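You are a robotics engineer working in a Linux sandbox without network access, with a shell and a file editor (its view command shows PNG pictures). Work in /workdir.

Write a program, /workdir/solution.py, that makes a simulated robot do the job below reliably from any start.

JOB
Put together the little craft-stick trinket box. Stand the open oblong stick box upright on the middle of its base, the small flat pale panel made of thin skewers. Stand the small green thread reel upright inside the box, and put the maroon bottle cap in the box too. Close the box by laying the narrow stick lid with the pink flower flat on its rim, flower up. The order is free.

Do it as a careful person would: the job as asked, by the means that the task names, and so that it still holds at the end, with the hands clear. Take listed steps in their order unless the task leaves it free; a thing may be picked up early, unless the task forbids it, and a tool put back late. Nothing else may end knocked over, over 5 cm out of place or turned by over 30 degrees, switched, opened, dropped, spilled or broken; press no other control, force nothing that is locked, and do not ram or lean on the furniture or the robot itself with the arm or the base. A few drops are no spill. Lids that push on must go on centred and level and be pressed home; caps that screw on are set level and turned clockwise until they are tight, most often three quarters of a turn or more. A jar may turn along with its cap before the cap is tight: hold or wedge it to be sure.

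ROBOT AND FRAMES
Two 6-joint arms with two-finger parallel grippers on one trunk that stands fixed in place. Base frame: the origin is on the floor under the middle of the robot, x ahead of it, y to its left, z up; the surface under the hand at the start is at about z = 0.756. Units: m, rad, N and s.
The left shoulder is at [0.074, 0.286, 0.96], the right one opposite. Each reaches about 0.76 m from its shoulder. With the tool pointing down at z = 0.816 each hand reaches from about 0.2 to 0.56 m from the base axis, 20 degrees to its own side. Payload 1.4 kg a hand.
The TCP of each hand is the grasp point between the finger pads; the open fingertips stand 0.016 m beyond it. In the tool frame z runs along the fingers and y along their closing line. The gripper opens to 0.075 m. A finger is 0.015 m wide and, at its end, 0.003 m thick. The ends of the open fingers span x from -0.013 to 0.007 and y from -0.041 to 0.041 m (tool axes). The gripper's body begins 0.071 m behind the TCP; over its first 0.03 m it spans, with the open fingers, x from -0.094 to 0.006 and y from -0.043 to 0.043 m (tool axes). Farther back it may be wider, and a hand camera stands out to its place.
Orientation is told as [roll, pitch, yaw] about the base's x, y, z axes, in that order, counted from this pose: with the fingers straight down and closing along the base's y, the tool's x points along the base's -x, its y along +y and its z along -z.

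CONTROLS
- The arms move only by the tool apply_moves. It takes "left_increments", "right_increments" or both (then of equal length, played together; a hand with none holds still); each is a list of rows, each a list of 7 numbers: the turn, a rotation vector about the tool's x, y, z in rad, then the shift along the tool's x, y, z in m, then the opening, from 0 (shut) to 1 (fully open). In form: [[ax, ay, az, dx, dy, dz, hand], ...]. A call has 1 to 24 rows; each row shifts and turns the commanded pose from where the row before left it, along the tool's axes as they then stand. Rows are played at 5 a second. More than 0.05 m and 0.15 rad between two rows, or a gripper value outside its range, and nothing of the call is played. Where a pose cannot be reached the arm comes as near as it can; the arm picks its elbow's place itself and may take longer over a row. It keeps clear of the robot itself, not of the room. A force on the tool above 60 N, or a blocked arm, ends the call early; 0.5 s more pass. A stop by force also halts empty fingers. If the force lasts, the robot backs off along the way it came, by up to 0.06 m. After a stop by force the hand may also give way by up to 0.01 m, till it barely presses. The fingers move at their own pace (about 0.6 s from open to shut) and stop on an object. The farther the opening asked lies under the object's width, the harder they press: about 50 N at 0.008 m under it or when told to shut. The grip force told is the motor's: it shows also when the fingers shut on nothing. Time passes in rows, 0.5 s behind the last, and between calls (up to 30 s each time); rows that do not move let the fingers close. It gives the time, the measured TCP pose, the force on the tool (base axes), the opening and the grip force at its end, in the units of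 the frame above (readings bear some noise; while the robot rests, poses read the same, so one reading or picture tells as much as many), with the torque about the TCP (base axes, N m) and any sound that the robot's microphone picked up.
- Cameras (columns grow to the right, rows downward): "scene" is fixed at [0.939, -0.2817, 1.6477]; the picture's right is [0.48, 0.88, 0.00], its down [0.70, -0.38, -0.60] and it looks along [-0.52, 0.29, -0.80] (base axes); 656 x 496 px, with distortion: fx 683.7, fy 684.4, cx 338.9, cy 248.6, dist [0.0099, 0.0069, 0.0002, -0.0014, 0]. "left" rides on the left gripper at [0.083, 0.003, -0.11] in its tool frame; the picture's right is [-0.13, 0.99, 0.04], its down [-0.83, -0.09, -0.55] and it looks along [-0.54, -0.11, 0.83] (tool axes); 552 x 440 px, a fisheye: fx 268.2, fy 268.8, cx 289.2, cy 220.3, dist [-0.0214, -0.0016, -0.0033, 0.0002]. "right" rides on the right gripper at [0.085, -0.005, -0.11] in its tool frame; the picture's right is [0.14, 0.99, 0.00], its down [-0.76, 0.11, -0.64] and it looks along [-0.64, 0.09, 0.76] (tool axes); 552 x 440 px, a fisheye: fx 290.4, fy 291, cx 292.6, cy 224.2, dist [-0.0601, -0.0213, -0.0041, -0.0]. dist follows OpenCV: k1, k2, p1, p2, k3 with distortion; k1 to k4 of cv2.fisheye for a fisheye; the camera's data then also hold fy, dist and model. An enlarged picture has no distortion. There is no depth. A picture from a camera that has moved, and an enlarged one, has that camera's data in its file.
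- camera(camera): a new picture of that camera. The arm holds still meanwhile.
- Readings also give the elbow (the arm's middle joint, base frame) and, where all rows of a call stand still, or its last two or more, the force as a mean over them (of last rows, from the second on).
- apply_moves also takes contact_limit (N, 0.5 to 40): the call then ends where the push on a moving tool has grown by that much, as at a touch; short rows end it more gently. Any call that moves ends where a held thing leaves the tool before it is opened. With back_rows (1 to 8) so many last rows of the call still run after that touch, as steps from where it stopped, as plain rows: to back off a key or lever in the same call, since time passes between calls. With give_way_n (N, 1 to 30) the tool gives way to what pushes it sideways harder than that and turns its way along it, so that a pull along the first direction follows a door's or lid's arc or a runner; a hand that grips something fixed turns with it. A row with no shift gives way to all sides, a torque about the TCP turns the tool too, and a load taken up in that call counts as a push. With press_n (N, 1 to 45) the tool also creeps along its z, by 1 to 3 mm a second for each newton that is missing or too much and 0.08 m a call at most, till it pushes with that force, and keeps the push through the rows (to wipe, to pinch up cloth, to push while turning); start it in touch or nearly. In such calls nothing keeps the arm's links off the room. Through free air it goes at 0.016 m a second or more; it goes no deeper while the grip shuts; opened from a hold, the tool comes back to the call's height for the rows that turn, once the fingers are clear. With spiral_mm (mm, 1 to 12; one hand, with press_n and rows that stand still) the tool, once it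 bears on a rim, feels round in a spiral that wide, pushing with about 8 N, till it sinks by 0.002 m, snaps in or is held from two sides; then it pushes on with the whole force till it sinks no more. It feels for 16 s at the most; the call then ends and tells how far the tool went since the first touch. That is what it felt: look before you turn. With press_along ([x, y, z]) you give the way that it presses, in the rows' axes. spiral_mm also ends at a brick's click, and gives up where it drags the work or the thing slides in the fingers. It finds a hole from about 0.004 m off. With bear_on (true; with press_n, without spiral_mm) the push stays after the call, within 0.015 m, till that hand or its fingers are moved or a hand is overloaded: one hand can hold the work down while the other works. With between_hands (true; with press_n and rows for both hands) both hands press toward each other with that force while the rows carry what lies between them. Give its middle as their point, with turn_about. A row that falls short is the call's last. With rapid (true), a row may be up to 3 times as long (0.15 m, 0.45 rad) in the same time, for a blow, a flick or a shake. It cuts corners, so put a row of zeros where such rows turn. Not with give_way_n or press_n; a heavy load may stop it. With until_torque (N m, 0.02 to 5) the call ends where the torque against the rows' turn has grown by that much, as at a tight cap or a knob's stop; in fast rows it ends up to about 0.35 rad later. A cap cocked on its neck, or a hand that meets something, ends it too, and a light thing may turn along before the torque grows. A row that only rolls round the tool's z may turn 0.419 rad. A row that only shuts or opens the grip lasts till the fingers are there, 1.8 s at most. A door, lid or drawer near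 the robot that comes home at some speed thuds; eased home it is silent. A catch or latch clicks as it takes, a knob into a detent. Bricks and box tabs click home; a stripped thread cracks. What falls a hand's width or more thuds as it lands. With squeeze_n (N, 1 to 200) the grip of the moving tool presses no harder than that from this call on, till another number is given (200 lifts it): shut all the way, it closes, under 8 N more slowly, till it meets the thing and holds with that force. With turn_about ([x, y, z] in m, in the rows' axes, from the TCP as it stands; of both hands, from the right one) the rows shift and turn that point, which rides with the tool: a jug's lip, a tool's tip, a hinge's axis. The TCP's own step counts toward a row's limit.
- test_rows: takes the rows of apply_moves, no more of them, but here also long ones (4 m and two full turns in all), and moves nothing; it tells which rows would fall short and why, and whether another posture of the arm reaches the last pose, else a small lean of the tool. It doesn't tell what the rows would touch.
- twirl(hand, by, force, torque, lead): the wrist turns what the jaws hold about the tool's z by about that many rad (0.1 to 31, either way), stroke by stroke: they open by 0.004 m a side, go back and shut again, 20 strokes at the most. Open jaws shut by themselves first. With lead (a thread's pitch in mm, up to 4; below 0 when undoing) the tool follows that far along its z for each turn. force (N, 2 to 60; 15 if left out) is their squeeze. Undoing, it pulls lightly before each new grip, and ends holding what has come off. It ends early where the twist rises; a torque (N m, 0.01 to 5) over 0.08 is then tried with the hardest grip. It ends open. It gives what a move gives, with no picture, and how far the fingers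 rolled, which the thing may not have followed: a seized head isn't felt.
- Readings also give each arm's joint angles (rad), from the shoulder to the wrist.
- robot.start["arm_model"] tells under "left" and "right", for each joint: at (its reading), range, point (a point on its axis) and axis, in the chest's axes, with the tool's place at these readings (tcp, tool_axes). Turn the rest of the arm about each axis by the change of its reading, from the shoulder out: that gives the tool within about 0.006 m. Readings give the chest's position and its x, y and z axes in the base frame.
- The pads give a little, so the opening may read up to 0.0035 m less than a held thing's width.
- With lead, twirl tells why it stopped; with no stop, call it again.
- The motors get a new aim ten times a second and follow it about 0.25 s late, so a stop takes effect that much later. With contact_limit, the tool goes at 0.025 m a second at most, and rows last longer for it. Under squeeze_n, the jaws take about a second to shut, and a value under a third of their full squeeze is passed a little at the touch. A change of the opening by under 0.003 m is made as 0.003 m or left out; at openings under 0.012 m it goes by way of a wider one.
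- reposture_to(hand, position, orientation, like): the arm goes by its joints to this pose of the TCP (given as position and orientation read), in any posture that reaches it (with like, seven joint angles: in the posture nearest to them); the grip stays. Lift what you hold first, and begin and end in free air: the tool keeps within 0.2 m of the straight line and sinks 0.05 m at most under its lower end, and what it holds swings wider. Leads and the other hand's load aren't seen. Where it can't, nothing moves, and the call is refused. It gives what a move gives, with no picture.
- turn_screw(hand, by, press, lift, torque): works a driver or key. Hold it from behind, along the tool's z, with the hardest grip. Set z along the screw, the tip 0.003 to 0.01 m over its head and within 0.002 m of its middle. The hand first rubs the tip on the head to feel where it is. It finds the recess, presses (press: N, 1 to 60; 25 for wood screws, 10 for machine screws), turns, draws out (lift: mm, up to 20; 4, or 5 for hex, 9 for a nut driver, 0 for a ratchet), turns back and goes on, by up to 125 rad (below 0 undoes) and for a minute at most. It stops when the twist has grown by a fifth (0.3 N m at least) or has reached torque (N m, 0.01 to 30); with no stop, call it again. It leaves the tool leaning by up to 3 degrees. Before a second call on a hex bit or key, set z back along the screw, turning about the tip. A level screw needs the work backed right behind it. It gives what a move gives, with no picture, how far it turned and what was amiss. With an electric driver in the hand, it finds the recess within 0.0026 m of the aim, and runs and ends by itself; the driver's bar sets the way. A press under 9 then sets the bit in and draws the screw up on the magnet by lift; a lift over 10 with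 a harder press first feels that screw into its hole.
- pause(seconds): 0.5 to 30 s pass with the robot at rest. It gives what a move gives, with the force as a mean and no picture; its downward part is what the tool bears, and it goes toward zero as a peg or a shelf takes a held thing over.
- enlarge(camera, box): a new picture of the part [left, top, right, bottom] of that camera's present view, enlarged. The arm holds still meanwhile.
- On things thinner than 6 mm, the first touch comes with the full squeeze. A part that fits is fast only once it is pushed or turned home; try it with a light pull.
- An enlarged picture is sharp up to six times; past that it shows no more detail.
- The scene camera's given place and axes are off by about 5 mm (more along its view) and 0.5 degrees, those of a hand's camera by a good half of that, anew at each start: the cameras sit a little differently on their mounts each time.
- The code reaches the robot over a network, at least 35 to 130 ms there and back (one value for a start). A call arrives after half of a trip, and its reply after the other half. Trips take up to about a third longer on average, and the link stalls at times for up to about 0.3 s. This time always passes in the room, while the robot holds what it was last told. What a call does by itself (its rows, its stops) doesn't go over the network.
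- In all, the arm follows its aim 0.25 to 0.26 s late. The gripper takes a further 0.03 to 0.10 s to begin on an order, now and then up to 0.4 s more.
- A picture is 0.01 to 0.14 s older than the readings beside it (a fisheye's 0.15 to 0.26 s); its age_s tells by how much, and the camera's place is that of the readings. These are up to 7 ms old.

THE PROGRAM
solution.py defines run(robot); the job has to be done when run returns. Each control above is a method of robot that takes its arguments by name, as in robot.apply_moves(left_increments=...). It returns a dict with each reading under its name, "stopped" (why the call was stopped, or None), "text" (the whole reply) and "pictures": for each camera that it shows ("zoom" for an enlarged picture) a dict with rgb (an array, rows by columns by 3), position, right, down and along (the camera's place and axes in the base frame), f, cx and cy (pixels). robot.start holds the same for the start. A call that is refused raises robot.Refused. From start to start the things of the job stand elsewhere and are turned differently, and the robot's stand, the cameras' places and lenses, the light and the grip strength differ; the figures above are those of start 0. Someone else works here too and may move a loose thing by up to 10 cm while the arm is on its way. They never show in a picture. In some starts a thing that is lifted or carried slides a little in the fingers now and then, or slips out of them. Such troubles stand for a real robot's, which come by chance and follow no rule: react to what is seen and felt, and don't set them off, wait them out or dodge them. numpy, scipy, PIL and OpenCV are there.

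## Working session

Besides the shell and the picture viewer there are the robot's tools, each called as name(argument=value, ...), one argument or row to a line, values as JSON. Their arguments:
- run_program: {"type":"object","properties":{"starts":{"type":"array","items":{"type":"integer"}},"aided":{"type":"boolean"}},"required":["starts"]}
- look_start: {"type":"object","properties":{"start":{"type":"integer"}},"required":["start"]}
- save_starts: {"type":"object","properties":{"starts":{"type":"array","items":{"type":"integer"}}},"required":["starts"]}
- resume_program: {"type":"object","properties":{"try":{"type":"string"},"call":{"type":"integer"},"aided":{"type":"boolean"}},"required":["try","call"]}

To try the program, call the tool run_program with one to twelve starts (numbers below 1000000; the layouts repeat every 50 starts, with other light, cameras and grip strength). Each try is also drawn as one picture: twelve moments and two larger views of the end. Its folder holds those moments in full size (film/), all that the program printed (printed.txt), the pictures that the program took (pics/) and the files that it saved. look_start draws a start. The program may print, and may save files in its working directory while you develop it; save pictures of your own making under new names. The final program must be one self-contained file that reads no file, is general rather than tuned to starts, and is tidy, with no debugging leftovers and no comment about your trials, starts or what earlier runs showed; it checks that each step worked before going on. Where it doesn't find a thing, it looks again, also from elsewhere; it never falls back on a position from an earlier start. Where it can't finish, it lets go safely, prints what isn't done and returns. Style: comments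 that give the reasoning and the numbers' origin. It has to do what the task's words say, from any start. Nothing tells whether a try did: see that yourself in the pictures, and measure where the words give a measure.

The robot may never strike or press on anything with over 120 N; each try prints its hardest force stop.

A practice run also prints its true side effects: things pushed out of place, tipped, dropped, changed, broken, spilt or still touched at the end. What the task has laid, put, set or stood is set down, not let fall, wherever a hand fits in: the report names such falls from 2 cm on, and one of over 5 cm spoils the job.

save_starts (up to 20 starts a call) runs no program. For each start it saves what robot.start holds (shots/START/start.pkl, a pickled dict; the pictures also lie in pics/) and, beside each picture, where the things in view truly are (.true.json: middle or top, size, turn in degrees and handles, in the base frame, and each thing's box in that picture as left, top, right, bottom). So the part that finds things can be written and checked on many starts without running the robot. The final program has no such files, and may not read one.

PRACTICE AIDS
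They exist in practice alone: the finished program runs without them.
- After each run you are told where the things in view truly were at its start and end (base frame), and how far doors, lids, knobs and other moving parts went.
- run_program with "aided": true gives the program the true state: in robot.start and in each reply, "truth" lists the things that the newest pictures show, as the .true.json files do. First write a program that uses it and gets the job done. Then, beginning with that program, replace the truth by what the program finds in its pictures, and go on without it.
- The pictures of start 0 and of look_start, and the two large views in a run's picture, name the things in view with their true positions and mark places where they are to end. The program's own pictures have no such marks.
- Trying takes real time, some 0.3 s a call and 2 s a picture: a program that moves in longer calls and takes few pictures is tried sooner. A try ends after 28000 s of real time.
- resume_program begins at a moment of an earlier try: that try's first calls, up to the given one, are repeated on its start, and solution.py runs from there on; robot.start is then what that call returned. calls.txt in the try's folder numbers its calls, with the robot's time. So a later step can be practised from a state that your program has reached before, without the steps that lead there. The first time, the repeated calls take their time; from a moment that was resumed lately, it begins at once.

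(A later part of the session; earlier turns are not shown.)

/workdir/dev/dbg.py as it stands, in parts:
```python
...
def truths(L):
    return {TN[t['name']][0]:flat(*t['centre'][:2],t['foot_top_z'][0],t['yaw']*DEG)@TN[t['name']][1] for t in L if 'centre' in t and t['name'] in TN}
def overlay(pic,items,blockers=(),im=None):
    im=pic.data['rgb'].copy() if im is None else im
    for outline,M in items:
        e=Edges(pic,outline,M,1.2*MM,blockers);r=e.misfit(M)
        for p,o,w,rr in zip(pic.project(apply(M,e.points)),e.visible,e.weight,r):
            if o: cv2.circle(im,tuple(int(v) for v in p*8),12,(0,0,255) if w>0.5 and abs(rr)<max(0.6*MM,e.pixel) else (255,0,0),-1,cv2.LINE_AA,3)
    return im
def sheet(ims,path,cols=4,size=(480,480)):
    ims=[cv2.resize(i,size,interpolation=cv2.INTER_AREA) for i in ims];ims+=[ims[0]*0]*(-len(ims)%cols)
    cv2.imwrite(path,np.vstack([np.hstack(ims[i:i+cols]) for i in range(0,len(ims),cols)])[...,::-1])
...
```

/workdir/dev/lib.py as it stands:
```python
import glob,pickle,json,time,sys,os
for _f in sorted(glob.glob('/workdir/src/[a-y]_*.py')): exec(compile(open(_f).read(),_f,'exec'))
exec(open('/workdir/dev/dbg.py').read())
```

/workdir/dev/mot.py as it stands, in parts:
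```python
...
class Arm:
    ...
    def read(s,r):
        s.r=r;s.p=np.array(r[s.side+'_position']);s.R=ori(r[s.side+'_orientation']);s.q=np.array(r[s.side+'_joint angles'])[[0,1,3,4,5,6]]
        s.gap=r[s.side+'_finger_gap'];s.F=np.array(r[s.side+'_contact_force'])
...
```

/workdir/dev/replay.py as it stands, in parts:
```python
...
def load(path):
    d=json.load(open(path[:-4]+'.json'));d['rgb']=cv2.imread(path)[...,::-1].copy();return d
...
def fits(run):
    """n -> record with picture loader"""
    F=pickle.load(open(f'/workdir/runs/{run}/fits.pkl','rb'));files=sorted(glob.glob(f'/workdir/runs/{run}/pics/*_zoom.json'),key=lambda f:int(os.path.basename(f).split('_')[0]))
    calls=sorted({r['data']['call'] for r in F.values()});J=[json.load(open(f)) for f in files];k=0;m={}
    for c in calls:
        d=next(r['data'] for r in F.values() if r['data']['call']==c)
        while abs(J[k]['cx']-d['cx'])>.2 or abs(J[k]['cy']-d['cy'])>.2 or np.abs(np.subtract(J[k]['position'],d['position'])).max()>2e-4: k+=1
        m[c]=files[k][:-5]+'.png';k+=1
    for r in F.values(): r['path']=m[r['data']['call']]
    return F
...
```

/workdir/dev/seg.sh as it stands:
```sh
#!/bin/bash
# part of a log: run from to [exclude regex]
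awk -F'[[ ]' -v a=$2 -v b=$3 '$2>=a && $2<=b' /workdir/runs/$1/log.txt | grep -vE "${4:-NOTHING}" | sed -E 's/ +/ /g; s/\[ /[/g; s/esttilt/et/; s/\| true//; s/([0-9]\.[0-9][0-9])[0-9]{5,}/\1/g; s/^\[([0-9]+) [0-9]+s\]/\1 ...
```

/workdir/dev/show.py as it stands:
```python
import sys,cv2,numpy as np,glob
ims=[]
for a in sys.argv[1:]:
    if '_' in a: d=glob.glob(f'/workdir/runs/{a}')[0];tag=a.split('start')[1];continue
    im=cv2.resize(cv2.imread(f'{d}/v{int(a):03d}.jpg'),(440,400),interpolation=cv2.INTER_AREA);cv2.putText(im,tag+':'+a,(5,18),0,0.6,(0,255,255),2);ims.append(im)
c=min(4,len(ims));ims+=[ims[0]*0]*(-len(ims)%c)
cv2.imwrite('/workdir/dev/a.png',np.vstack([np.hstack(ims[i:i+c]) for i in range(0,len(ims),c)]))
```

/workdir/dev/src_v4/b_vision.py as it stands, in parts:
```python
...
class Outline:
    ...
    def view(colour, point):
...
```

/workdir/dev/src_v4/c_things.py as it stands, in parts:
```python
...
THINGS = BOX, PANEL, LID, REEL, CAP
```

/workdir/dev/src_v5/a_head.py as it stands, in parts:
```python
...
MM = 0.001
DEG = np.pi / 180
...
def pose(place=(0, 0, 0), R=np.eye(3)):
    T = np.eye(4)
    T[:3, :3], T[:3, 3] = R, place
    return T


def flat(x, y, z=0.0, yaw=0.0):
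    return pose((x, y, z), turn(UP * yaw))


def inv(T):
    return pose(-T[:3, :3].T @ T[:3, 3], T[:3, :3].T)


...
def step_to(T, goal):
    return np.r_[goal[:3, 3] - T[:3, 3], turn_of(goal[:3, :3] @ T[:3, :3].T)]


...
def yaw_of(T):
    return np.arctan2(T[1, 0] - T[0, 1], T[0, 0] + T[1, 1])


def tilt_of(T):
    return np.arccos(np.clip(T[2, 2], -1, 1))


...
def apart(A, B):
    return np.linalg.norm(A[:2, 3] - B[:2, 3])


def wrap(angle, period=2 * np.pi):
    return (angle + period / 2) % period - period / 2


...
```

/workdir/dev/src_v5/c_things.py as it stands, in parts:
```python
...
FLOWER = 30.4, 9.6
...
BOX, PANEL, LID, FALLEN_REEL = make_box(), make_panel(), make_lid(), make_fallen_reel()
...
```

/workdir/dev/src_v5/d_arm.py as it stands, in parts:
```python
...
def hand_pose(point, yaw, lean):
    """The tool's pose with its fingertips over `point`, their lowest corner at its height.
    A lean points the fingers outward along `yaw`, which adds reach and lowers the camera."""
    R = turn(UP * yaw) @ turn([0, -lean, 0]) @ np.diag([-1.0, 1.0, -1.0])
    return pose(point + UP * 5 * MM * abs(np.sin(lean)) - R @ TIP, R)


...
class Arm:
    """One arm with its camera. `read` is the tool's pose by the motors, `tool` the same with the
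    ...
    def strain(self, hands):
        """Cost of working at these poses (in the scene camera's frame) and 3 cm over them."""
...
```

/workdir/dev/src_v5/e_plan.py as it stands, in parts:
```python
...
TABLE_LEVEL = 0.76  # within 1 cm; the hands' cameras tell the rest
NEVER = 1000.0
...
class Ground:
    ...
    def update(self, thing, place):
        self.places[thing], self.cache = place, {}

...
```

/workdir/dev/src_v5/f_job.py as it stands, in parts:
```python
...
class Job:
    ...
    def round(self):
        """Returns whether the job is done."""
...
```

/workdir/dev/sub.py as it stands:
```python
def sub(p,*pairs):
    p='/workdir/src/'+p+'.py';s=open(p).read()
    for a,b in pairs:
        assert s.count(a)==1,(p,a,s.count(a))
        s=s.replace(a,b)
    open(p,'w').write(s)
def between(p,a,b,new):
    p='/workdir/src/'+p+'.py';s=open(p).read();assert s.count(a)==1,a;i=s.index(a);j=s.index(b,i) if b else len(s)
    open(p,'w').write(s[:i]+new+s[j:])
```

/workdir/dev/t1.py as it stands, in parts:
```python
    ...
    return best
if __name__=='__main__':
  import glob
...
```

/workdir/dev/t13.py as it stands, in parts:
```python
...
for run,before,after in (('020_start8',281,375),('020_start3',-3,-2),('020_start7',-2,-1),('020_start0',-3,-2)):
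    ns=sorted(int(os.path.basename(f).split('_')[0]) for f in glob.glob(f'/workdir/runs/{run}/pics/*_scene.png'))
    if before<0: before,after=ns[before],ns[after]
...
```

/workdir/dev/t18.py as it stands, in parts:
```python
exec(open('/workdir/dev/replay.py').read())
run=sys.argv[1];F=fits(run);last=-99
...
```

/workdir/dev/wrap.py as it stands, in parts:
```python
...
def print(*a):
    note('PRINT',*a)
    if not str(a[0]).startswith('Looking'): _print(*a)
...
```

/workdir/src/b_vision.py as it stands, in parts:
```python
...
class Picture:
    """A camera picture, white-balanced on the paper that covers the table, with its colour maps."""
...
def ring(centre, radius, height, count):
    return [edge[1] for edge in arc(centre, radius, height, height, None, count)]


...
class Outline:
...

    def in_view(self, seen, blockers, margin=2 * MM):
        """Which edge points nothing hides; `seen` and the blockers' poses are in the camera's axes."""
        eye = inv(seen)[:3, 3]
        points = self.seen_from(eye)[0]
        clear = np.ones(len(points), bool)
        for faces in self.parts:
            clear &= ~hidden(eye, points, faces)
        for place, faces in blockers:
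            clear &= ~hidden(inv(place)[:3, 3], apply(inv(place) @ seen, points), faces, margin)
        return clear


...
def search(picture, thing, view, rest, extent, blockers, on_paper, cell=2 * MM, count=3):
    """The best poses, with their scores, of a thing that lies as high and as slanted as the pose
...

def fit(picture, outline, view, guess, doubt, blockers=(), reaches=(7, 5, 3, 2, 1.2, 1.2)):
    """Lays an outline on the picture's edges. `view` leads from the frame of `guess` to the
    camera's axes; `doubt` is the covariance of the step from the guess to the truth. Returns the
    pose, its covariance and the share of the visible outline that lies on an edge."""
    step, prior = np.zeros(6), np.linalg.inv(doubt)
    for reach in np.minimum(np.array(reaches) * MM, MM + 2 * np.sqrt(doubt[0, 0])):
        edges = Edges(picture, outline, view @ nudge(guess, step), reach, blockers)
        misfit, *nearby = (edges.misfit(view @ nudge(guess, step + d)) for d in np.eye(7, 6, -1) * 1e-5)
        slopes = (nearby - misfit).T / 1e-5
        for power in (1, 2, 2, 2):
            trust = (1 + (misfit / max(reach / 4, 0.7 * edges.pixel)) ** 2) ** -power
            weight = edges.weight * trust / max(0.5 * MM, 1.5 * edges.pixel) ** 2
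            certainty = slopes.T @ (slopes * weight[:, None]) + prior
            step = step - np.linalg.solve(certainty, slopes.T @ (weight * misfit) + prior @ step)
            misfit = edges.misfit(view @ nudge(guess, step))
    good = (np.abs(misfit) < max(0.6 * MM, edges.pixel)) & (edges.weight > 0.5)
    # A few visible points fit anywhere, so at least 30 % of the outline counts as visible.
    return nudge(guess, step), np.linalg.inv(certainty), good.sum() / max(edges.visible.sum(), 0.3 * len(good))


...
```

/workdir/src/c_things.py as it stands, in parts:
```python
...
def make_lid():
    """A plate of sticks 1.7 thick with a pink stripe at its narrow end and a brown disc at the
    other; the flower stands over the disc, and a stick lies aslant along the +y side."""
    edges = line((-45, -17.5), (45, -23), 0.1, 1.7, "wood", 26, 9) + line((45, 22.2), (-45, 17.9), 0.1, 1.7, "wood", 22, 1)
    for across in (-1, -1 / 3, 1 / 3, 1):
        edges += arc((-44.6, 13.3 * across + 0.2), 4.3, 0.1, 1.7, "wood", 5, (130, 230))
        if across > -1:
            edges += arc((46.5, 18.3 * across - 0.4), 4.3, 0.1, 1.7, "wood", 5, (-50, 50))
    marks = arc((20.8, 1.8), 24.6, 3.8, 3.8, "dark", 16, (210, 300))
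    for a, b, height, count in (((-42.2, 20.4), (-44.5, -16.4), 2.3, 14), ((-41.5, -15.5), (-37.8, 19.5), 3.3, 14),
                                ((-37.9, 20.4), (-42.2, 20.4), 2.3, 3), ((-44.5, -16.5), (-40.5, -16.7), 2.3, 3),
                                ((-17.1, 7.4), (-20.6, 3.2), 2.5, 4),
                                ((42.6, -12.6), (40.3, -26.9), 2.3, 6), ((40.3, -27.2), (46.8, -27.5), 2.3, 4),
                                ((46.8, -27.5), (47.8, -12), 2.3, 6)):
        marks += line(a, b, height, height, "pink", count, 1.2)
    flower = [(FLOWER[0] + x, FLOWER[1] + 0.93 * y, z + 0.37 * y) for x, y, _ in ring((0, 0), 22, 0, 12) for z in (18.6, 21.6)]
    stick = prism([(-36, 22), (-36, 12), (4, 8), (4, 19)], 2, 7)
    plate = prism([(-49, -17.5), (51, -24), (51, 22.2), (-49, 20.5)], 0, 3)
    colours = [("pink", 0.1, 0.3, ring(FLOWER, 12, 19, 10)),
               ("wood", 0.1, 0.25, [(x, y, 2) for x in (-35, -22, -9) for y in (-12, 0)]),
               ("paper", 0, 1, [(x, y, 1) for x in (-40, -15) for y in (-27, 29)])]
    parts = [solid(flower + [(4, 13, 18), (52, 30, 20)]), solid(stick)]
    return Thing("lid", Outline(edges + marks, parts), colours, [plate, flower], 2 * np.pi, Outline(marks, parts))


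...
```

```bash
cd /workdir && cat > dev/t19.py <<'EOF'
exec(open('/workdir/dev/replay.py').read())
# search scores on first survey pictures of runs (arms parked)
runs=sorted(glob.glob('/workdir/runs/02[5-9]_start*'))
for r in runs:
    fs=sorted(glob.glob(r+'/pics/*_scene.png'),key=lambda f:int(os.path.basename(f).split('_')[0]))
    F=pickle.load(open(r+'/fits.pkl','rb'))
    if not F: continue
    tr=F[min(F)+3]['truth']
    pic=Picture(load(fs[1] if '000_' in fs[0] else fs[0]));view=inv(pic.pose);out=[]
    for th in THINGS:
        c=search(pic,th,view,flat(.49,0,TABLE_LEVEL),(.25,.52),[],True,count=6)
        t=[s for s,p in c if th.name in tr and apart(p,tr[th.name])<.03];f=[(round(float(s),2),*(p[:2,3]*100).round().astype(int).tolist()) for s,p in c if all(apart(p,q)>=.08 for k,q in tr.items() if k!='peg')]
        out.append(f'{th.name} {max(t,default=0):.2f}/{max(f,default=0)}')
    print(os.path.basename(r)[9:],' '.join(out).replace(', ',','),flush=True)
EOF
python dev/t19.py
```

```text
0 box 1.00/(0.15,74,-20) panel 1.00/(0.29,73,6) lid 0.93/(0.19,70,-15) reel 1.00/(0.4,71,-12) cap 1.00/(0.56,70,6)
1 box 1.00/(0.16,74,20) panel 1.00/(0.29,72,19) lid 0.93/(0.17,72,15) reel 0.90/(0.25,74,5) cap 1.00/(0.25,70,23)
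2 box 0.97/(0.15,38,44) panel 1.00/(0.2,73,7) lid 0.81/0 reel 1.00/(0.23,73,-19) cap 0.70/(0.36,73,-2)
3 box 1.00/(0.16,74,-23) panel 0.98/(0.31,68,17) lid 0.86/(0.16,69,16) reel 0.96/(0.21,72,-19) cap 1.00/(0.5,67,20)
10 box 0.99/(0.21,71,41) panel 0.93/(0.34,68,4) lid 0.69/(0.16,73,9) reel 0.98/0 cap 1.00/(0.56,74,8)
11 box 1.00/(0.15,42,-42) panel 0.99/(0.36,71,16) lid 0.92/(0.28,73,16) reel 0.89/(0.25,59,44) cap 0.88/(0.45,72,20)
12 box 0.95/(0.18,35,52) panel 0.93/(0.29,73,-6) lid 0.96/(0.16,71,-22) reel 1.00/(0.24,70,-3) cap 1.00/0
13 box 0.99/(0.36,73,-34) panel 1.00/(0.28,67,-18) lid 0.97/(0.18,64,1) reel 1.00/(0.24,64,-16) cap 1.00/(0.43,64,-2)
5 box 0.92/(0.15,33,46) panel 0.98/(0.3,72,12) lid 0.83/0 reel 1.00/(0.26,73,-50) cap 1.00/(0.67,71,4)
6 box 0.92/(0.16,41,36) panel 0.99/(0.17,39,34) lid 0.57/0 reel 1.00/0 cap 1.00/0
7 box 0.99/0 panel 0.96/(0.4,70,4) lid 0.97/(0.19,70,3) reel 0.89/(0.3,66,-32) cap 0.99/(0.53,68,6)
9 box 1.00/(0.16,74,3) panel 0.77/(0.23,73,-19) lid 0.87/0 reel 1.00/(0.29,70,-16) cap 1.00/0
14 box 0.91/(0.15,74,5) panel 1.00/(0.23,73,-2) lid 0.82/(0.16,71,-2) reel 1.00/(0.2,72,-23) cap 1.00/(0.6,72,-5)
15 box 0.00/(0.15,42,49) panel 0.98/(0.25,72,10) lid 0.00/0 reel 1.00/(0.23,73,-43) cap 0.93/(0.66,69,7)
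16 box 0.94/(0.29,74,-38) panel 1.00/(0.31,71,2) lid 0.92/0 reel 1.00/(0.25,66,-15) cap 1.00/0
17 box 1.00/0 panel 0.97/(0.34,73,16) lid 0.93/(0.17,72,15) reel 0.94/0 cap 0.00/(0.43,71,19)
18 box 0.99/0 panel 1.00/(0.27,72,11) lid 0.92/(0.16,71,14) reel 0.99/(0.25,73,-21) cap 0.98/(0.53,71,12)
19 box 1.00/(0.15,56,47) panel 1.00/(0.36,36,50) lid 0.92/0 reel 1.00/(0.17,50,-52) cap 1.00/0
19 box 1.00/(0.15,56,47) panel 1.00/(0.36,36,50) lid 0.91/0 reel 1.00/(0.17,50,-52) cap 1.00/0
20 box 1.00/(0.15,48,47) panel 1.00/(0.34,73,13) lid 0.93/(0.16,72,15) reel 1.00/(0.23,73,-2) cap 1.00/(0.28,73,14)
21 box 0.96/(0.18,74,-52) panel 1.00/(0.38,70,5) lid 0.76/(0.23,72,4) reel 0.99/(0.26,64,34) cap 0.73/(0.61,72,7)
22 box 1.00/(0.41,72,-38) panel 0.97/(0.27,61,-52) lid 0.79/0 reel 1.00/(0.33,63,-15) cap 1.00/0
23 box 0.92/(0.16,53,52) panel 1.00/(0.39,42,50) lid 0.73/(0.23,46,48) reel 1.00/(0.21,72,-50) cap 1.00/(0.56,71,3)
24 box 0.99/0 panel 0.99/(0.22,72,5) lid 0.52/(0.17,68,13) reel 0.86/(0.29,67,-28) cap 0.98/(0.45,68,12)
25 box 0.99/(0.16,52,43) panel 0.95/(0.2,73,-1) lid 0.40/(0.15,46,42) reel 1.00/(0.21,71,-20) cap 1.00/(0.5,71,-4)
26 box 1.00/(0.21,73,38) panel 0.99/(0.49,63,16) lid 0.95/(0.27,62,20) reel 0.92/0 cap 0.99/(0.45,62,19)
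```

```bash
cd /workdir && dev/seg.sh 029_start20 446 534 "miss|search|fit (reel|cap|fallen)" 150 | grep -v "fit lid -0.12" | head -90
```

```text
447 fit lid 0 0.66 [-0.2 -0.4 -0.2 -0. 0.1 0. ] #311
447 look lid 0.92  [494.8 -250.5 753. ] yaw 75 tilt 0 err [-5.9 -7. 6.8] et 0.0
449 fit lid 0 0.64 [0.7 0.7 -0.4 0.1 -0.1 -1.2] #312
449 look lid 0.92  [494.8 -250.5 753. ] yaw 75 tilt 0 err [-5.2 -6.4 6.4] et 0.0
451 fit lid 0 0.64 [0.3 -0.2 0.2 0.4 -0.1 -0.3] #313
451 look lid 0.91  [494.8 -250.5 753. ] yaw 75 tilt 0 err [-4.9 -6.7 6.5] et 0.0
453 fit lid 0 0.59 [-0.1 0.4 0.1 0.4 0.1 0. ] #314
453 look lid 0.91  [494.8 -250.5 753. ] yaw 75 tilt 0 err [-5. -6.3 6.6] et 0.0
455 fit lid 0 0.59 [0. 0.2 -0.5 0.2 0.1 0. ] #315
455 look lid 0.91  [494.8 -250.5 753. ] yaw 75 tilt 0 err [-4.9 -6.1 6. ] et 0.0
457 fit lid 0 0.59 [0. 0.5 -0.2 0.1 0.1 -0. ] #316
457 look lid 0.91  [494.8 -250.5 753. ] yaw 75 tilt 0 err [-4.9 -5.6 5.8] et 0.0
459 fit lid 0 0.6 [-0.1 0.5 -0.1 0.1 0.1 0.2] #317
459 look lid 0.91  [494.8 -250.5 753. ] yaw 75 tilt 0 err [-4.9 -5.2 5.7] et 0.0
461 gap 39.5 expected 39.86
463 fit lid 0.1 0.49 [-3.8 -0.3 0.8 -0.9 -0.2 0.3] #319
463 fit lid 0.1 0.59 [0. -0.4 -4.6 -0.9 5.6 0.4] #320
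463 fit lid 0.1 0.51 [3.4 -0.7 -2.1 -0.2 -0.3 0.7] #321
463 fit lid 0.1 0.27 [-4.6 -0.4 -3.9 0.7 -6. -1.2] #322
464 fit lid 0.1 0.6 [-3.2 -1.3 -7.4 -0.5 5.1 0.8] #323
464 fit lid 0.1 0.27 [5. -0.5 2.6 0.3 5.4 -1.5] #324
464 fit lid 0.1 0.6 [-1.7 -0.2 1.9 -1.1 -6.1 0.1] #325
464 fit lid 0.1 0.19 [-1.5 -0.4 -1. -0.3 5.5 -1.1] #326
464 fit lid 0.1 0.39 [1.8 -0.4 0.2 1.2 -2.3 2.7] #327
464 hold lid 39.5 -0.12  [502.8 -248.5 769. ] yaw 74 tilt 1 err [-4.8 -6.5 9.9] et 0.8
464 seat cost 0.5 [0. 0. 43.8] 180
466 fit lid 0.1 0.54 [1.5 -0.2 -1.1 -0.2 0.4 -0.1] #329
466 fit lid 0.1 0.56 [-0.2 -0.7 -0.4 -0.8 4.4 -0.2] #330
466 fit lid 0.1 0.52 [7.1 -0.9 4.4 -0.8 4.2 -0.2] #331
466 fit lid 0.1 0.62 [-3.5 -0.1 -3.3 -0.3 5.3 0.1] #332
467 fit lid 0.1 0.63 [-0.7 1.3 -2.4 1. 8.5 1.2] #333
467 fit lid 0.1 0.48 [-0.4 -0.4 -2.8 -0.2 5.4 -0. ] #334
467 fit lid 0.1 0.31 [1.4 0.2 1. 0.4 0.3 -0.3] #335
467 fit lid 0.1 0.13 [-2. 0.2 -3.3 0.4 -6.7 -0.2] #336
467 fit lid 0.1 0.23 [2.4 1.4 2.9 -1.8 2.3 -0.8] #337
467 hold lid 39.5 -0.12  [585.8 -67.6 814. ] yaw 48 tilt 2 err [-7.8 6.6 18.8] et 0.8
469 fit box 0 0.88 [-30.4 -11.6 10.4 -2.5 -0.4 -2.5] #339
469 look box 0.62  [629.3 -84.5 760. ] yaw -133 tilt 0 err [-16.8 2.6 19.3] et 0.0
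469 bias right [-17.7 0.1 12.3] shift [-17.2 9.1 9.6] False
469 seat cost 0.5 [0. 0. 43.8] 180
471 fit lid 0.1 0.62 [4.4 -0.2 0.5 -0.6 5.1 0.2] #341
471 fit lid 0.1 0.54 [-0.6 -0.9 -0.7 -1.6 4.5 0.7] #342
471 fit lid 0.1 0.52 [7.1 -1. 4.3 -0.9 4.1 -0.3] #343
471 fit lid 0.1 0.2 [-1.6 0.7 -0.6 0.8 -2.1 0.3] #344
472 fit lid 0.1 0.2 [-1.3 1. -1.2 0.7 -3.7 -0.4] #345
472 fit lid 0.1 0.35 [-1.2 0.5 -1.3 0.7 4.4 -0.1] #346
472 fit lid 0.1 0.33 [1.3 0.2 1. 0.4 0. -0.3] #347
472 fit lid 0.1 0.25 [-1. -0.2 -2.6 0.2 -3.5 -1. ] #348
472 fit lid 0.1 0.36 [3. 1.8 2.4 -1. 2.5 -0. ] #349
472 hold lid 39.5 -0.12  [619.7 -86.7 820. ] yaw 45 tilt 3 err [-6.1 2.8 21.1] et 1.2
473 fit box 0 0.41 [5.5 -3.9 1.6 -0.4 -0.5 -1.1] #350
474 fit lid 0.1 0.62 [4.4 -0.2 0.5 -0.5 5.1 0.2] #352
474 hold lid 39.5 -0.12  [619.7 -86.7 820. ] yaw 45 tilt 3 err [-6.1 2.8 21.1] et 1.2
476 fit box 0 0.62 [5. -4.6 1.4 0.4 0.3 0.7] #353
476 look box 0.48  [629.3 -84.5 760. ] yaw -133 tilt 0 err [-11.9 -2.1 20.7] et 0.0
477 fit lid 0.1 0.58 [1.9 -0.1 -1.9 -0.3 0.3 -0.3] #355
477 hold lid 39.5 -0.12  [618.7 -85.6 815. ] yaw 46 tilt 3 err [-5.5 3.8 20.6] et 0.6
479 fit box 0 0.62 [1.1 -0.8 0.4 0.5 0.1 0. ] #356
479 look box 0.48  [629.3 -84.5 760. ] yaw -133 tilt 0 err [-10.8 -2.9 21.1] et 0.0
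480 fit lid 0.1 0.6 [4.2 -0.2 0.8 -0.5 5. 0.3] #358
480 hold lid 39.5 -0.12  [623.7 -88.6 816. ] yaw 46 tilt 3 err [-6.4 3.2 20. ] et 1.5
482 fit box 0 0.67 [-0.1 -0.3 -0.3 0.7 0. 0.3] #359
482 look box 0.43  [629.3 -84.5 760. ] yaw -133 tilt 0 err [-10.9 -3.2 20.8] et 0.0
483 fit lid 0.1 0.58 [1.8 -0.3 -1.4 -0.8 0.4 0.4] #361
483 hold lid 39.5 -0.12  [624.7 -90.6 816. ] yaw 46 tilt 3 err [-5.9 2.6 20.1] et 1.6
485 fit box 0 0.55 [-0.6 0.3 -0.4 0.7 0. -0. ] #362
485 look box 0.46  [629.3 -84.5 760. ] yaw -133 tilt 0 err [-11.5 -2.9 20.5] et 0.0
486 fit lid 0.1 0.65 [2.9 -0.1 -3.2 -1.1 0.4 0.6] #364
486 hold lid 39.5 -0.12  [625.7 -89.6 813. ] yaw 46 tilt 3 err [-5.7 2.5 19.7] et 1.8
488 fit box 0 0.54 [0.3 -0.1 -0.4 0.8 -0. 0. ] #365
488 look box 0.39  [629.3 -84.5 760. ] yaw -133 tilt 0 err [-11.2 -3.1 20.1] et 0.0
489 fit lid 0.1 0.58 [1.9 -0.1 -2. -0.6 0.1 0.2] #367
489 hold lid 39.5 -0.12  [622.8 -90.6 810. ] yaw 47 tilt 3 err [-6. 3.1 20.2] et 1.0
491 fit box 0 0.56 [0.4 0.2 -0.5 0.9 0. 0.2] #368
491 look box 0.34  [629.3 -84.5 760. ] yaw -133 tilt 0 err [-10.8 -2.9 19.5] et 0.0
492 fit lid 0.1 0.6 [1.7 -0.2 -1.4 -0.8 0.3 0.4] #370
492 hold lid 39.5 -0.12  [624.8 -89.6 806. ] yaw 47 tilt 3 err [-6. 2.5 19.8] et 1.0
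492 at seat [-0.3 -0.4 -2.5 -0.2 0.3 -0.1]  [624.8 -89.6 806. ] yaw 47 tilt 3 err [-6. 2.5 19.8] et 1.0
493 opened 51.49 of 51.5
502 fit lid 0 0.1 [1.3 2.6 1.8 0. -0. 6.1] #371
503 fit lid 0 0.41 [2.5 -0.3 4.8 -0. 0.1 -6.1] #372
504 fit lid 0 0.13 [-2.1 -0.5 -0.9 0. -0. -1.1] #373
505 fit lid 0 0.2 [-1.8 -1.5 -0.7 -0. -0. -0.4] #374
505 fit lid 0.15 0.09 [1.8 2.6 2.5 1.4 -2. 5.2] #375
505 fit lid 0.15 0.66 [-1.9 2.2 -4.5 -3.9 11.1 -2.1] #376
505 fit lid 0.15 0.14 [-2.7 -0.7 -0.5 0.3 -3.5 -1.7] #377
505 fit lid 0.15 0.29 [-2.9 1.5 -0.4 -5.6 -4.9 0.5] #378
506 fit box -0.1 0.87 [0. 0.3 0. -0. -0. 0.2] #379
507 fit panel -0.1 0.88 [-0.1 0.1 0. -0. 0. -0.4] #380
513 survey panel  [625.5 -84.6 753. ] yaw 46 tilt 0 err [-1.8 0.2 7. ] et 0.0
```

```bash
cd /workdir && python dev/show.py 029_start20 339 350 362 372 376 379; dev/seg.sh 029_start20 513 522 "miss|fit (reel|cap|fallen)" 150 | head -30; grep -n "survey lid" runs/029_start20/log.txt | cut -c1-130 | sed -n 6,10p
```

```text
513 survey panel  [625.5 -84.6 753. ] yaw 46 tilt 0 err [-1.8 0.2 7. ] et 0.0
513 survey box  [629.3 -84.5 760. ] yaw -133 tilt 0 err [0.8 2.7 7. ] et 0.0
513 survey lid  [624.8 -90.6 805. ] yaw 47 tilt 0 err [-3.3 1.2 5.8] et 11.8
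513 MOVE lid to box right lean 40 gap 0.058 cost 6.7 [-38.8 0. 16.8]
516 search lid [(0.55, [13.0, -4.0]), (0.39, [35.0, 22.0]), (0.26, [164.0, 2.0])] #387
517 fit lid 0 0.39 [7.8 6.2 0. 1.6 1.6 4.8] #388
518 fit lid 0 0.28 [1.2 3.6 -4.8 -1.9 6.9 2.1] #389
519 fit lid 0 0.18 [-0.1 1.2 0.5 -0.4 -0.2 4. ] #390
520 fit lid 0 0.04 [2.3 -1.7 -0. -0.4 0. -1. ] #391
520 fit lid 0.02 0.46 [1.7 2.8 2.6 -1.2 -7.3 -1.3] #392
520 fit lid 0.02 0.38 [1.5 3.9 -2. 12. 7.2 0.4] #393
520 fit lid 0.02 0.5 [4.5 2.9 1.3 -1.1 10.3 -0.2] #394
520 fit lid 0.02 0.36 [-2.3 -1.4 -0.7 -10.1 6.2 6.8] #395
520 PRINT Looking again, since the lid is not where it was.
482:[341 309s] survey lid | true [ 494.8 -250.5  753. ] yaw 75 tilt 0 err [-4.4  2.1  7. ] esttilt 0.0
584:[411 366s] survey lid | true [ 494.8 -250.5  753. ] yaw 75 tilt 0 err [-4.4  2.1  7. ] esttilt 0.0
761:[513 437s] survey lid | true [624.8 -90.6 805. ] yaw 47 tilt 0 err [-3.3  1.2  5.8] esttilt 11.8
790:[533 455s] survey lid | true [624.8 -90.6 805. ] yaw 47 tilt 0 err [-3.3  1.2  5.8] esttilt 11.8
865:[591 504s] survey lid | true [633.3 -72.9 805. ] yaw 37 tilt 0 err [-4.4  4.   5.8] esttilt 0.0
```

View /workdir/dev/a.png

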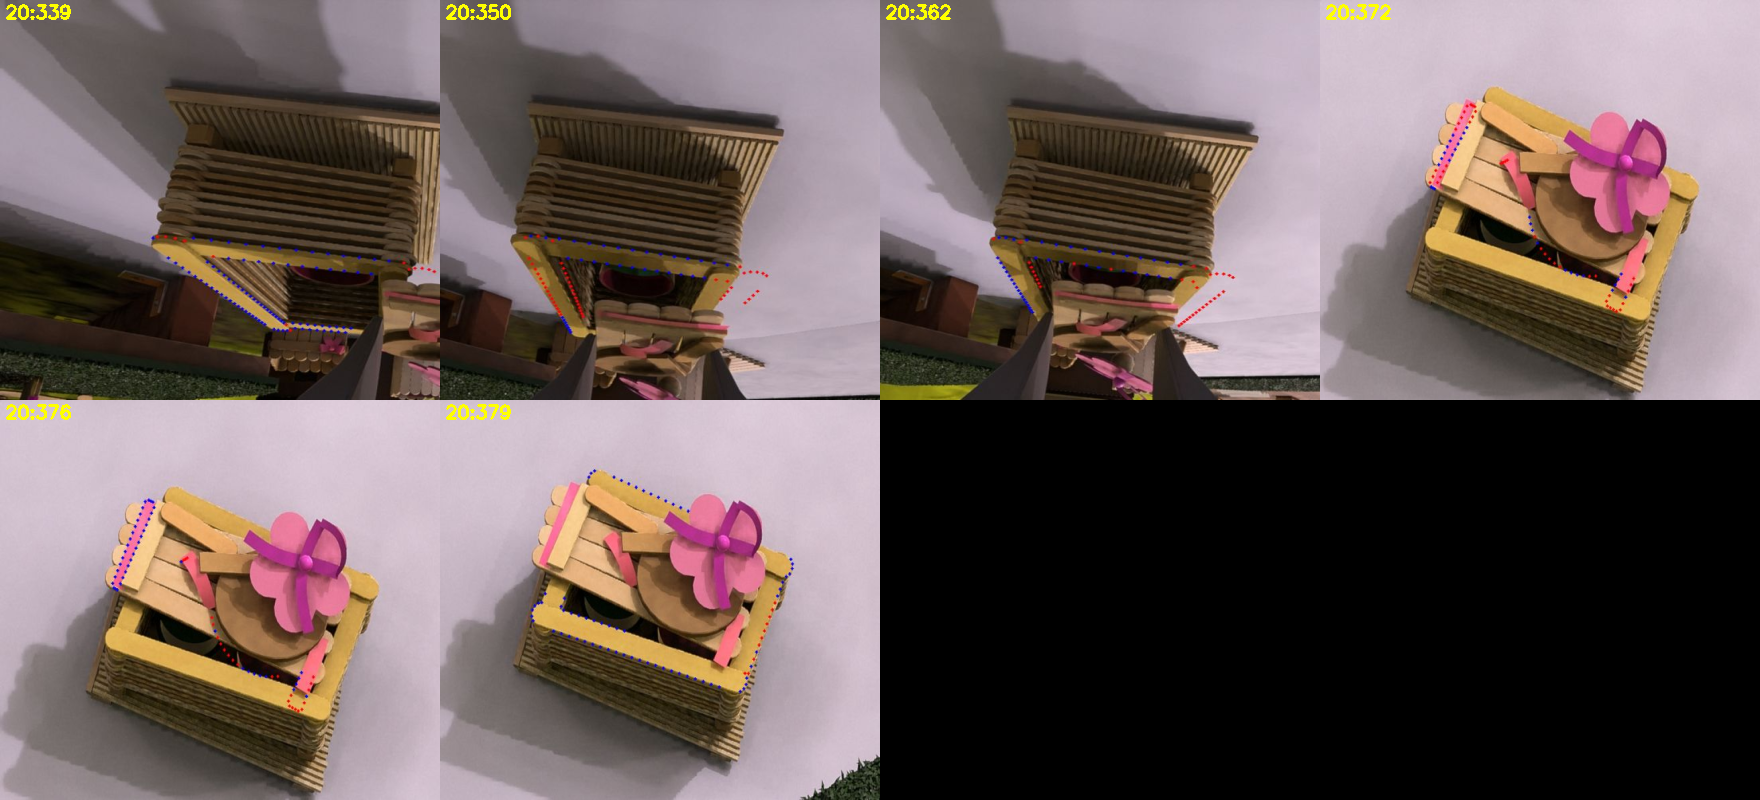

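```bash
cd /workdir && cat > /tmp/e.py <<'EOF'
exec(open('/workdir/dev/sub.py').read())
sub('b_vision',('''def fit(picture, outline, view, guess, doubt, blockers=(), reaches=(7, 5, 3, 2, 1.2, 1.2)):''','''def fit(picture, outline, view, guess, doubt, blockers=(), reaches=(7, 5, 3, 2, 1.2, 1.2), step=np.zeros(6)):'''),
('''    step, prior = np.zeros(6), np.linalg.inv(doubt)
''','''    prior = np.linalg.inv(doubt)
'''))
sub('c_things',('("pink", 0.1, 0.3, ring(FLOWER','("pink", 0.05, 0.2, ring(FLOWER'))
EOF
python /tmp/e.py; cat > dev/t20.py <<'EOF'
exec(open('/workdir/dev/replay.py').read())
BY={t.name:t for t in THINGS+(FALLEN_REEL,)}
def restarts(pic,th,outline,view,guess,doubt,bl,n=2,size=7*MM):
    res=[fit(pic,outline,view,guess,doubt,bl)]
    S=np.repeat([1,th.radius/2],3)
    w,V=np.linalg.eigh(res[0][1]*np.outer(S,S))
    for v in V.T[::-1][:n]:
        for s in (-1,1):
            res.append(fit(pic,outline,view,guess,doubt,bl,(4,3,2,1.2,1.2),step_to(guess,res[0][0])+s*size*v/S))
    return res
if __name__=='__main__':
    F=fits(sys.argv[1])
    for n in map(int,sys.argv[2:]):
        r=F[n];name,view,guess,doubt,place=r['trial'];th=BY[name];pic=Picture(load(r['path']))
        outline=th.marks if name=='lid' and guess[2,3]>.79 else th.outline
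        t=time.time();res=restarts(pic,th,outline,view,guess,doubt,r['blockers'])
        print(n,name,f'{time.time()-t:.2f}s',' | '.join(f'{s:.2f} {(p-r["truth"][name])[:3,3]*1e3} y{wrap(yaw_of(p)-yaw_of(r["truth"][name]))/DEG:.0f} t{tilt_of(p)/DEG:.0f}' for p,_,s in res).replace('  ',' '))
EOF
python dev/t20.py 029_start20 339 350 353 362 371 372 373 376 388 392 394
cat > /tmp/r.py <<'EOF'
exec(open('/workdir/dev/lib.py').read())
class R: start=pickle.load(open('/workdir/shots/0/start.pkl','rb'))
a=Arm(R,'right')
for z in (10,35,55):
  out=[]
  for L in (0,10,20,30,35,40,45,50):
    rs=np.arange(.4,.72,.002);H=np.array([hand_pose(a.shoulder*[1,1,0]+(r,0,.76+z*MM),0,L*DEG) for r in rs]);c=a.strain(H)
    out.append(f'{L}:{rs[c<1].max():.3f}/{rs[c<NEVER].max():.3f}')
  print(z,*out)
D=[]
for s in range(30):
    T={}
    for f in glob.glob(f'/workdir/shots/{s}/pics/*.true.json'):
        j=json.load(open(f));T.update(truths(j if isinstance(j,list) else j['things']))
    D.append({k:min(np.hypot(p[0,3]-.074,abs(p[1,3])-.286),9) for k,p in T.items()})
for k in ('box','panel','lid','reel','cap'): print(k,np.sort([round(d[k]*1000) for d in D if k in d])[::-1][:12])
EOF
python /tmp/r.py
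```

```text
339 box 0.07s 0.88 [-16.5 -0.6 20.1] y-3 t3 | 0.88 [-16.8 -0.8 20.2] y-3 t3 | 0.87 [-16.5 -0.7 20.1] y-3 t3 | 0.88 [-16.8 -0.8 20.2] y-3 t3 | 0.89 [-16.8 -0.8 20.3] y-3 t2
350 box 0.06s 0.41 [-11.3 -1.4 21. ] y-3 t1 | 0.59 [-11.1 -2.2 20.9] y-1 t0 | 0.59 [-11.1 -2.2 20.9] y-1 t0 | 0.60 [-11.1 -2.2 20.9] y-1 t0 | 0.59 [-11.  -2.1 20.9] y-1 t0
353 box 0.06s 0.62 [-11.9 -2.1 20.7] y-1 t1 | 0.62 [-11.9 -2.1 20.7] y-1 t1 | 0.62 [-11.8 -2.1 20.7] y-1 t1 | 0.63 [-11.9 -2.1 20.7] y-1 t1 | 0.62 [-11.8 -2.1 20.7] y-1 t1
362 box 0.05s 0.55 [-11.5 -2.9 20.5] y-1 t1 | 0.55 [-11.5 -2.9 20.5] y-1 t1 | 0.56 [-11.2 -2.7 20.3] y-1 t1 | 0.56 [-11.2 -2.7 20.3] y-1 t1 | 0.56 [-11.2 -2.7 20.3] y-1 t1
371 lid 0.03s 0.10 [13.  6. 10.2] y5 t0 | 0.14 [11.  8.2 4. ] y6 t0 | 0.09 [12.6 6.8 8. ] y5 t0 | 0.11 [9.2 5.2 8.9] y8 t0 | 0.11 [13.9 8.8 8.3] y6 t0
372 lid 0.04s 0.41 [-0.6 -0.3 10.6] y-4 t0 | 0.43 [-0.6 -0.3 10.6] y-4 t0 | 0.40 [-0.5 -0.4 11. ] y-4 t0 | 0.80 [-4.9 3.3 7. ] y0 t0 | 0.40 [-0.7 -0.2 10.2] y-4 t0
373 lid 0.03s 0.13 [38.7 40.4 4.9] y145 t0 | 0.13 [38.7 40.4 4.9] y145 t0 | 0.13 [38.7 40.4 4.9] y145 t0 | 0.14 [38.7 39.9 5.6] y145 t0 | 0.14 [38.8 40.2 5.4] y145 t0
376 lid 0.04s 0.66 [-5.  2.2 1.3] y-0 t12 | 0.66 [-5.  2.2 1.3] y-0 t12 | 0.66 [-5.  2.2 1.3] y-0 t12 | 0.66 [-5.  2.2 1.3] y-0 t12 | 0.66 [-5.1 2.2 1.3] y-0 t12
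388 lid 0.04s 0.39 [-0.4 3.7 18.2] y4 t2 | 0.41 [-2.4 4.3 19.5] y1 t1 | 0.33 [ 0.1 2.9 18.1] y7 t2 | 0.39 [-0.4 3.7 18.2] y4 t2 | 0.37 [-2.8 4.4 19.5] y-0 t0
392 lid 0.04s 0.46 [-6.5 0.2 20.7] y-2 t6 | 0.53 [-2.3 4.3 16.7] y-3 t3 | 0.50 [-2.4 4.8 17.5] y-3 t2 | 0.64 [-2.7 5.4 19. ] y-2 t1 | 0.53 [-2.4 4.2 16.4] y-3 t4
394 lid 0.05s 0.50 [147.5  6.3 19.4] y65 t17 | 0.49 [146.4  6.  19.1] y65 t16 | 0.48 [147.7  6.4 19.8] y64 t17 | 0.12 [149.1 -0.2 20. ] y65 t16 | 0.47 [146.5  6.  19.2] y65 t16
10 0:0.454/0.472 10:0.498/0.516 20:0.544/0.562 30:0.590/0.608 35:0.614/0.630 40:0.634/0.652 45:0.656/0.672 50:0.676/0.692
35 0:0.450/0.466 10:0.492/0.510 20:0.540/0.556 30:0.586/0.602 35:0.608/0.626 40:0.630/0.648 45:0.652/0.670 50:0.672/0.690
55 0:0.444/0.462 10:0.488/0.504 20:0.534/0.552 30:0.580/0.598 35:0.604/0.622 40:0.626/0.644 45:0.648/0.666 50:0.668/0.686
box [583 542 540 538 528 525 522 518 516 512 505 502]
panel [587 580 570 565 564 558 551 540 527 519 519 519]
lid [422 421 417 415 411 398 395 386 380 376 372 367]
reel [574 556 550 533 527 525 524 520 516 511 510 505]
cap [556 509 500 489 486 481 479 475 465 459 453 434]
```

```bash
cd /workdir && cat > /tmp/t.py <<'EOF'
__name__='x'
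exec(open('/workdir/dev/t20.py').read())
F=fits('029_start20');ims=[]
for n in (339,350,362):
    r=F[n];name,view,guess,doubt,place=r['trial'];th=BY[name];pic=Picture(load(r['path']))
    print(n,'sig',np.sqrt(np.diag(doubt))/np.repeat([MM,DEG],3), 'eye',(inv(view@place))[:3,3]*1e3)
    g=pose(np.array([-5.7,2.5,18])*MM)@r['truth']['box']
    p,c,s=fit(pic,th.outline,view,g,doubt,r['blockers'])
    print(n,s,(p-r['truth']['box'])[:3,3]*1e3,tilt_of(p)/DEG)
    S=np.repeat([1,th.radius/2],3);p0,c0,_=fit(pic,th.outline,view,guess,doubt,r['blockers']);w,V=np.linalg.eigh(c0*np.outer(S,S));print(np.sqrt(w)*1e4,V.T[-1]*10,V.T[-2]*10,step_to(p0,p)*S*1e3)
    ims.append(overlay(pic,[(th.outline,view@p)],r['blockers']))
sheet(ims,'/workdir/dev/a.png',3,(560,520))
EOF
python /tmp/t.py
```

```text
339 sig [12.  12.   4.   1.9  2.2  6. ] eye [160.  -25.4  90.7]
339 0.898989898989899 [-20.4  -2.3  21.4] 2.8594230676294647
[ 0.3  0.8  1.2  1.6  3.1 35. ] [ 8.7  3.9 -2.8  0.5 -0.3  0.7] [-3.   6.6  1.5  3.6  2.1  5.4] [-3.9 -1.7  1.3 -0.2  0.2 -0.3]
350 sig [3.  3.  1.5 1.5 1.8 2. ] eye [151.6   5.4 101.2]
350 0.9325842696629213 [-1.2  3.7 16.1] 1.549887773752579
[ 0.3  1.4  3.4  6.  10.3 25.3] [-7.3 -6.3  2.1 -1.1  1.  -0.4] [-3.2  5.1  7.1  2.7 -2.2  1.2] [10.1  5.1 -4.9  1.   0.1  1.6]
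362 sig [3.  3.  1.5 1.7 2.  2. ] eye [148.    5.   92.9]
362 0.75 [-5.8  1.4 18.3] 1.8926788946021027
[ 0.3  0.9  1.5  3.  11.  22.7] [-7.2 -6.5  1.7 -1.2  0.7 -0.9] [-3.6  4.6  6.8  3.1 -1.6  2.7] [ 5.7  4.3 -2.2  0.6 -0.2  0.5]
```

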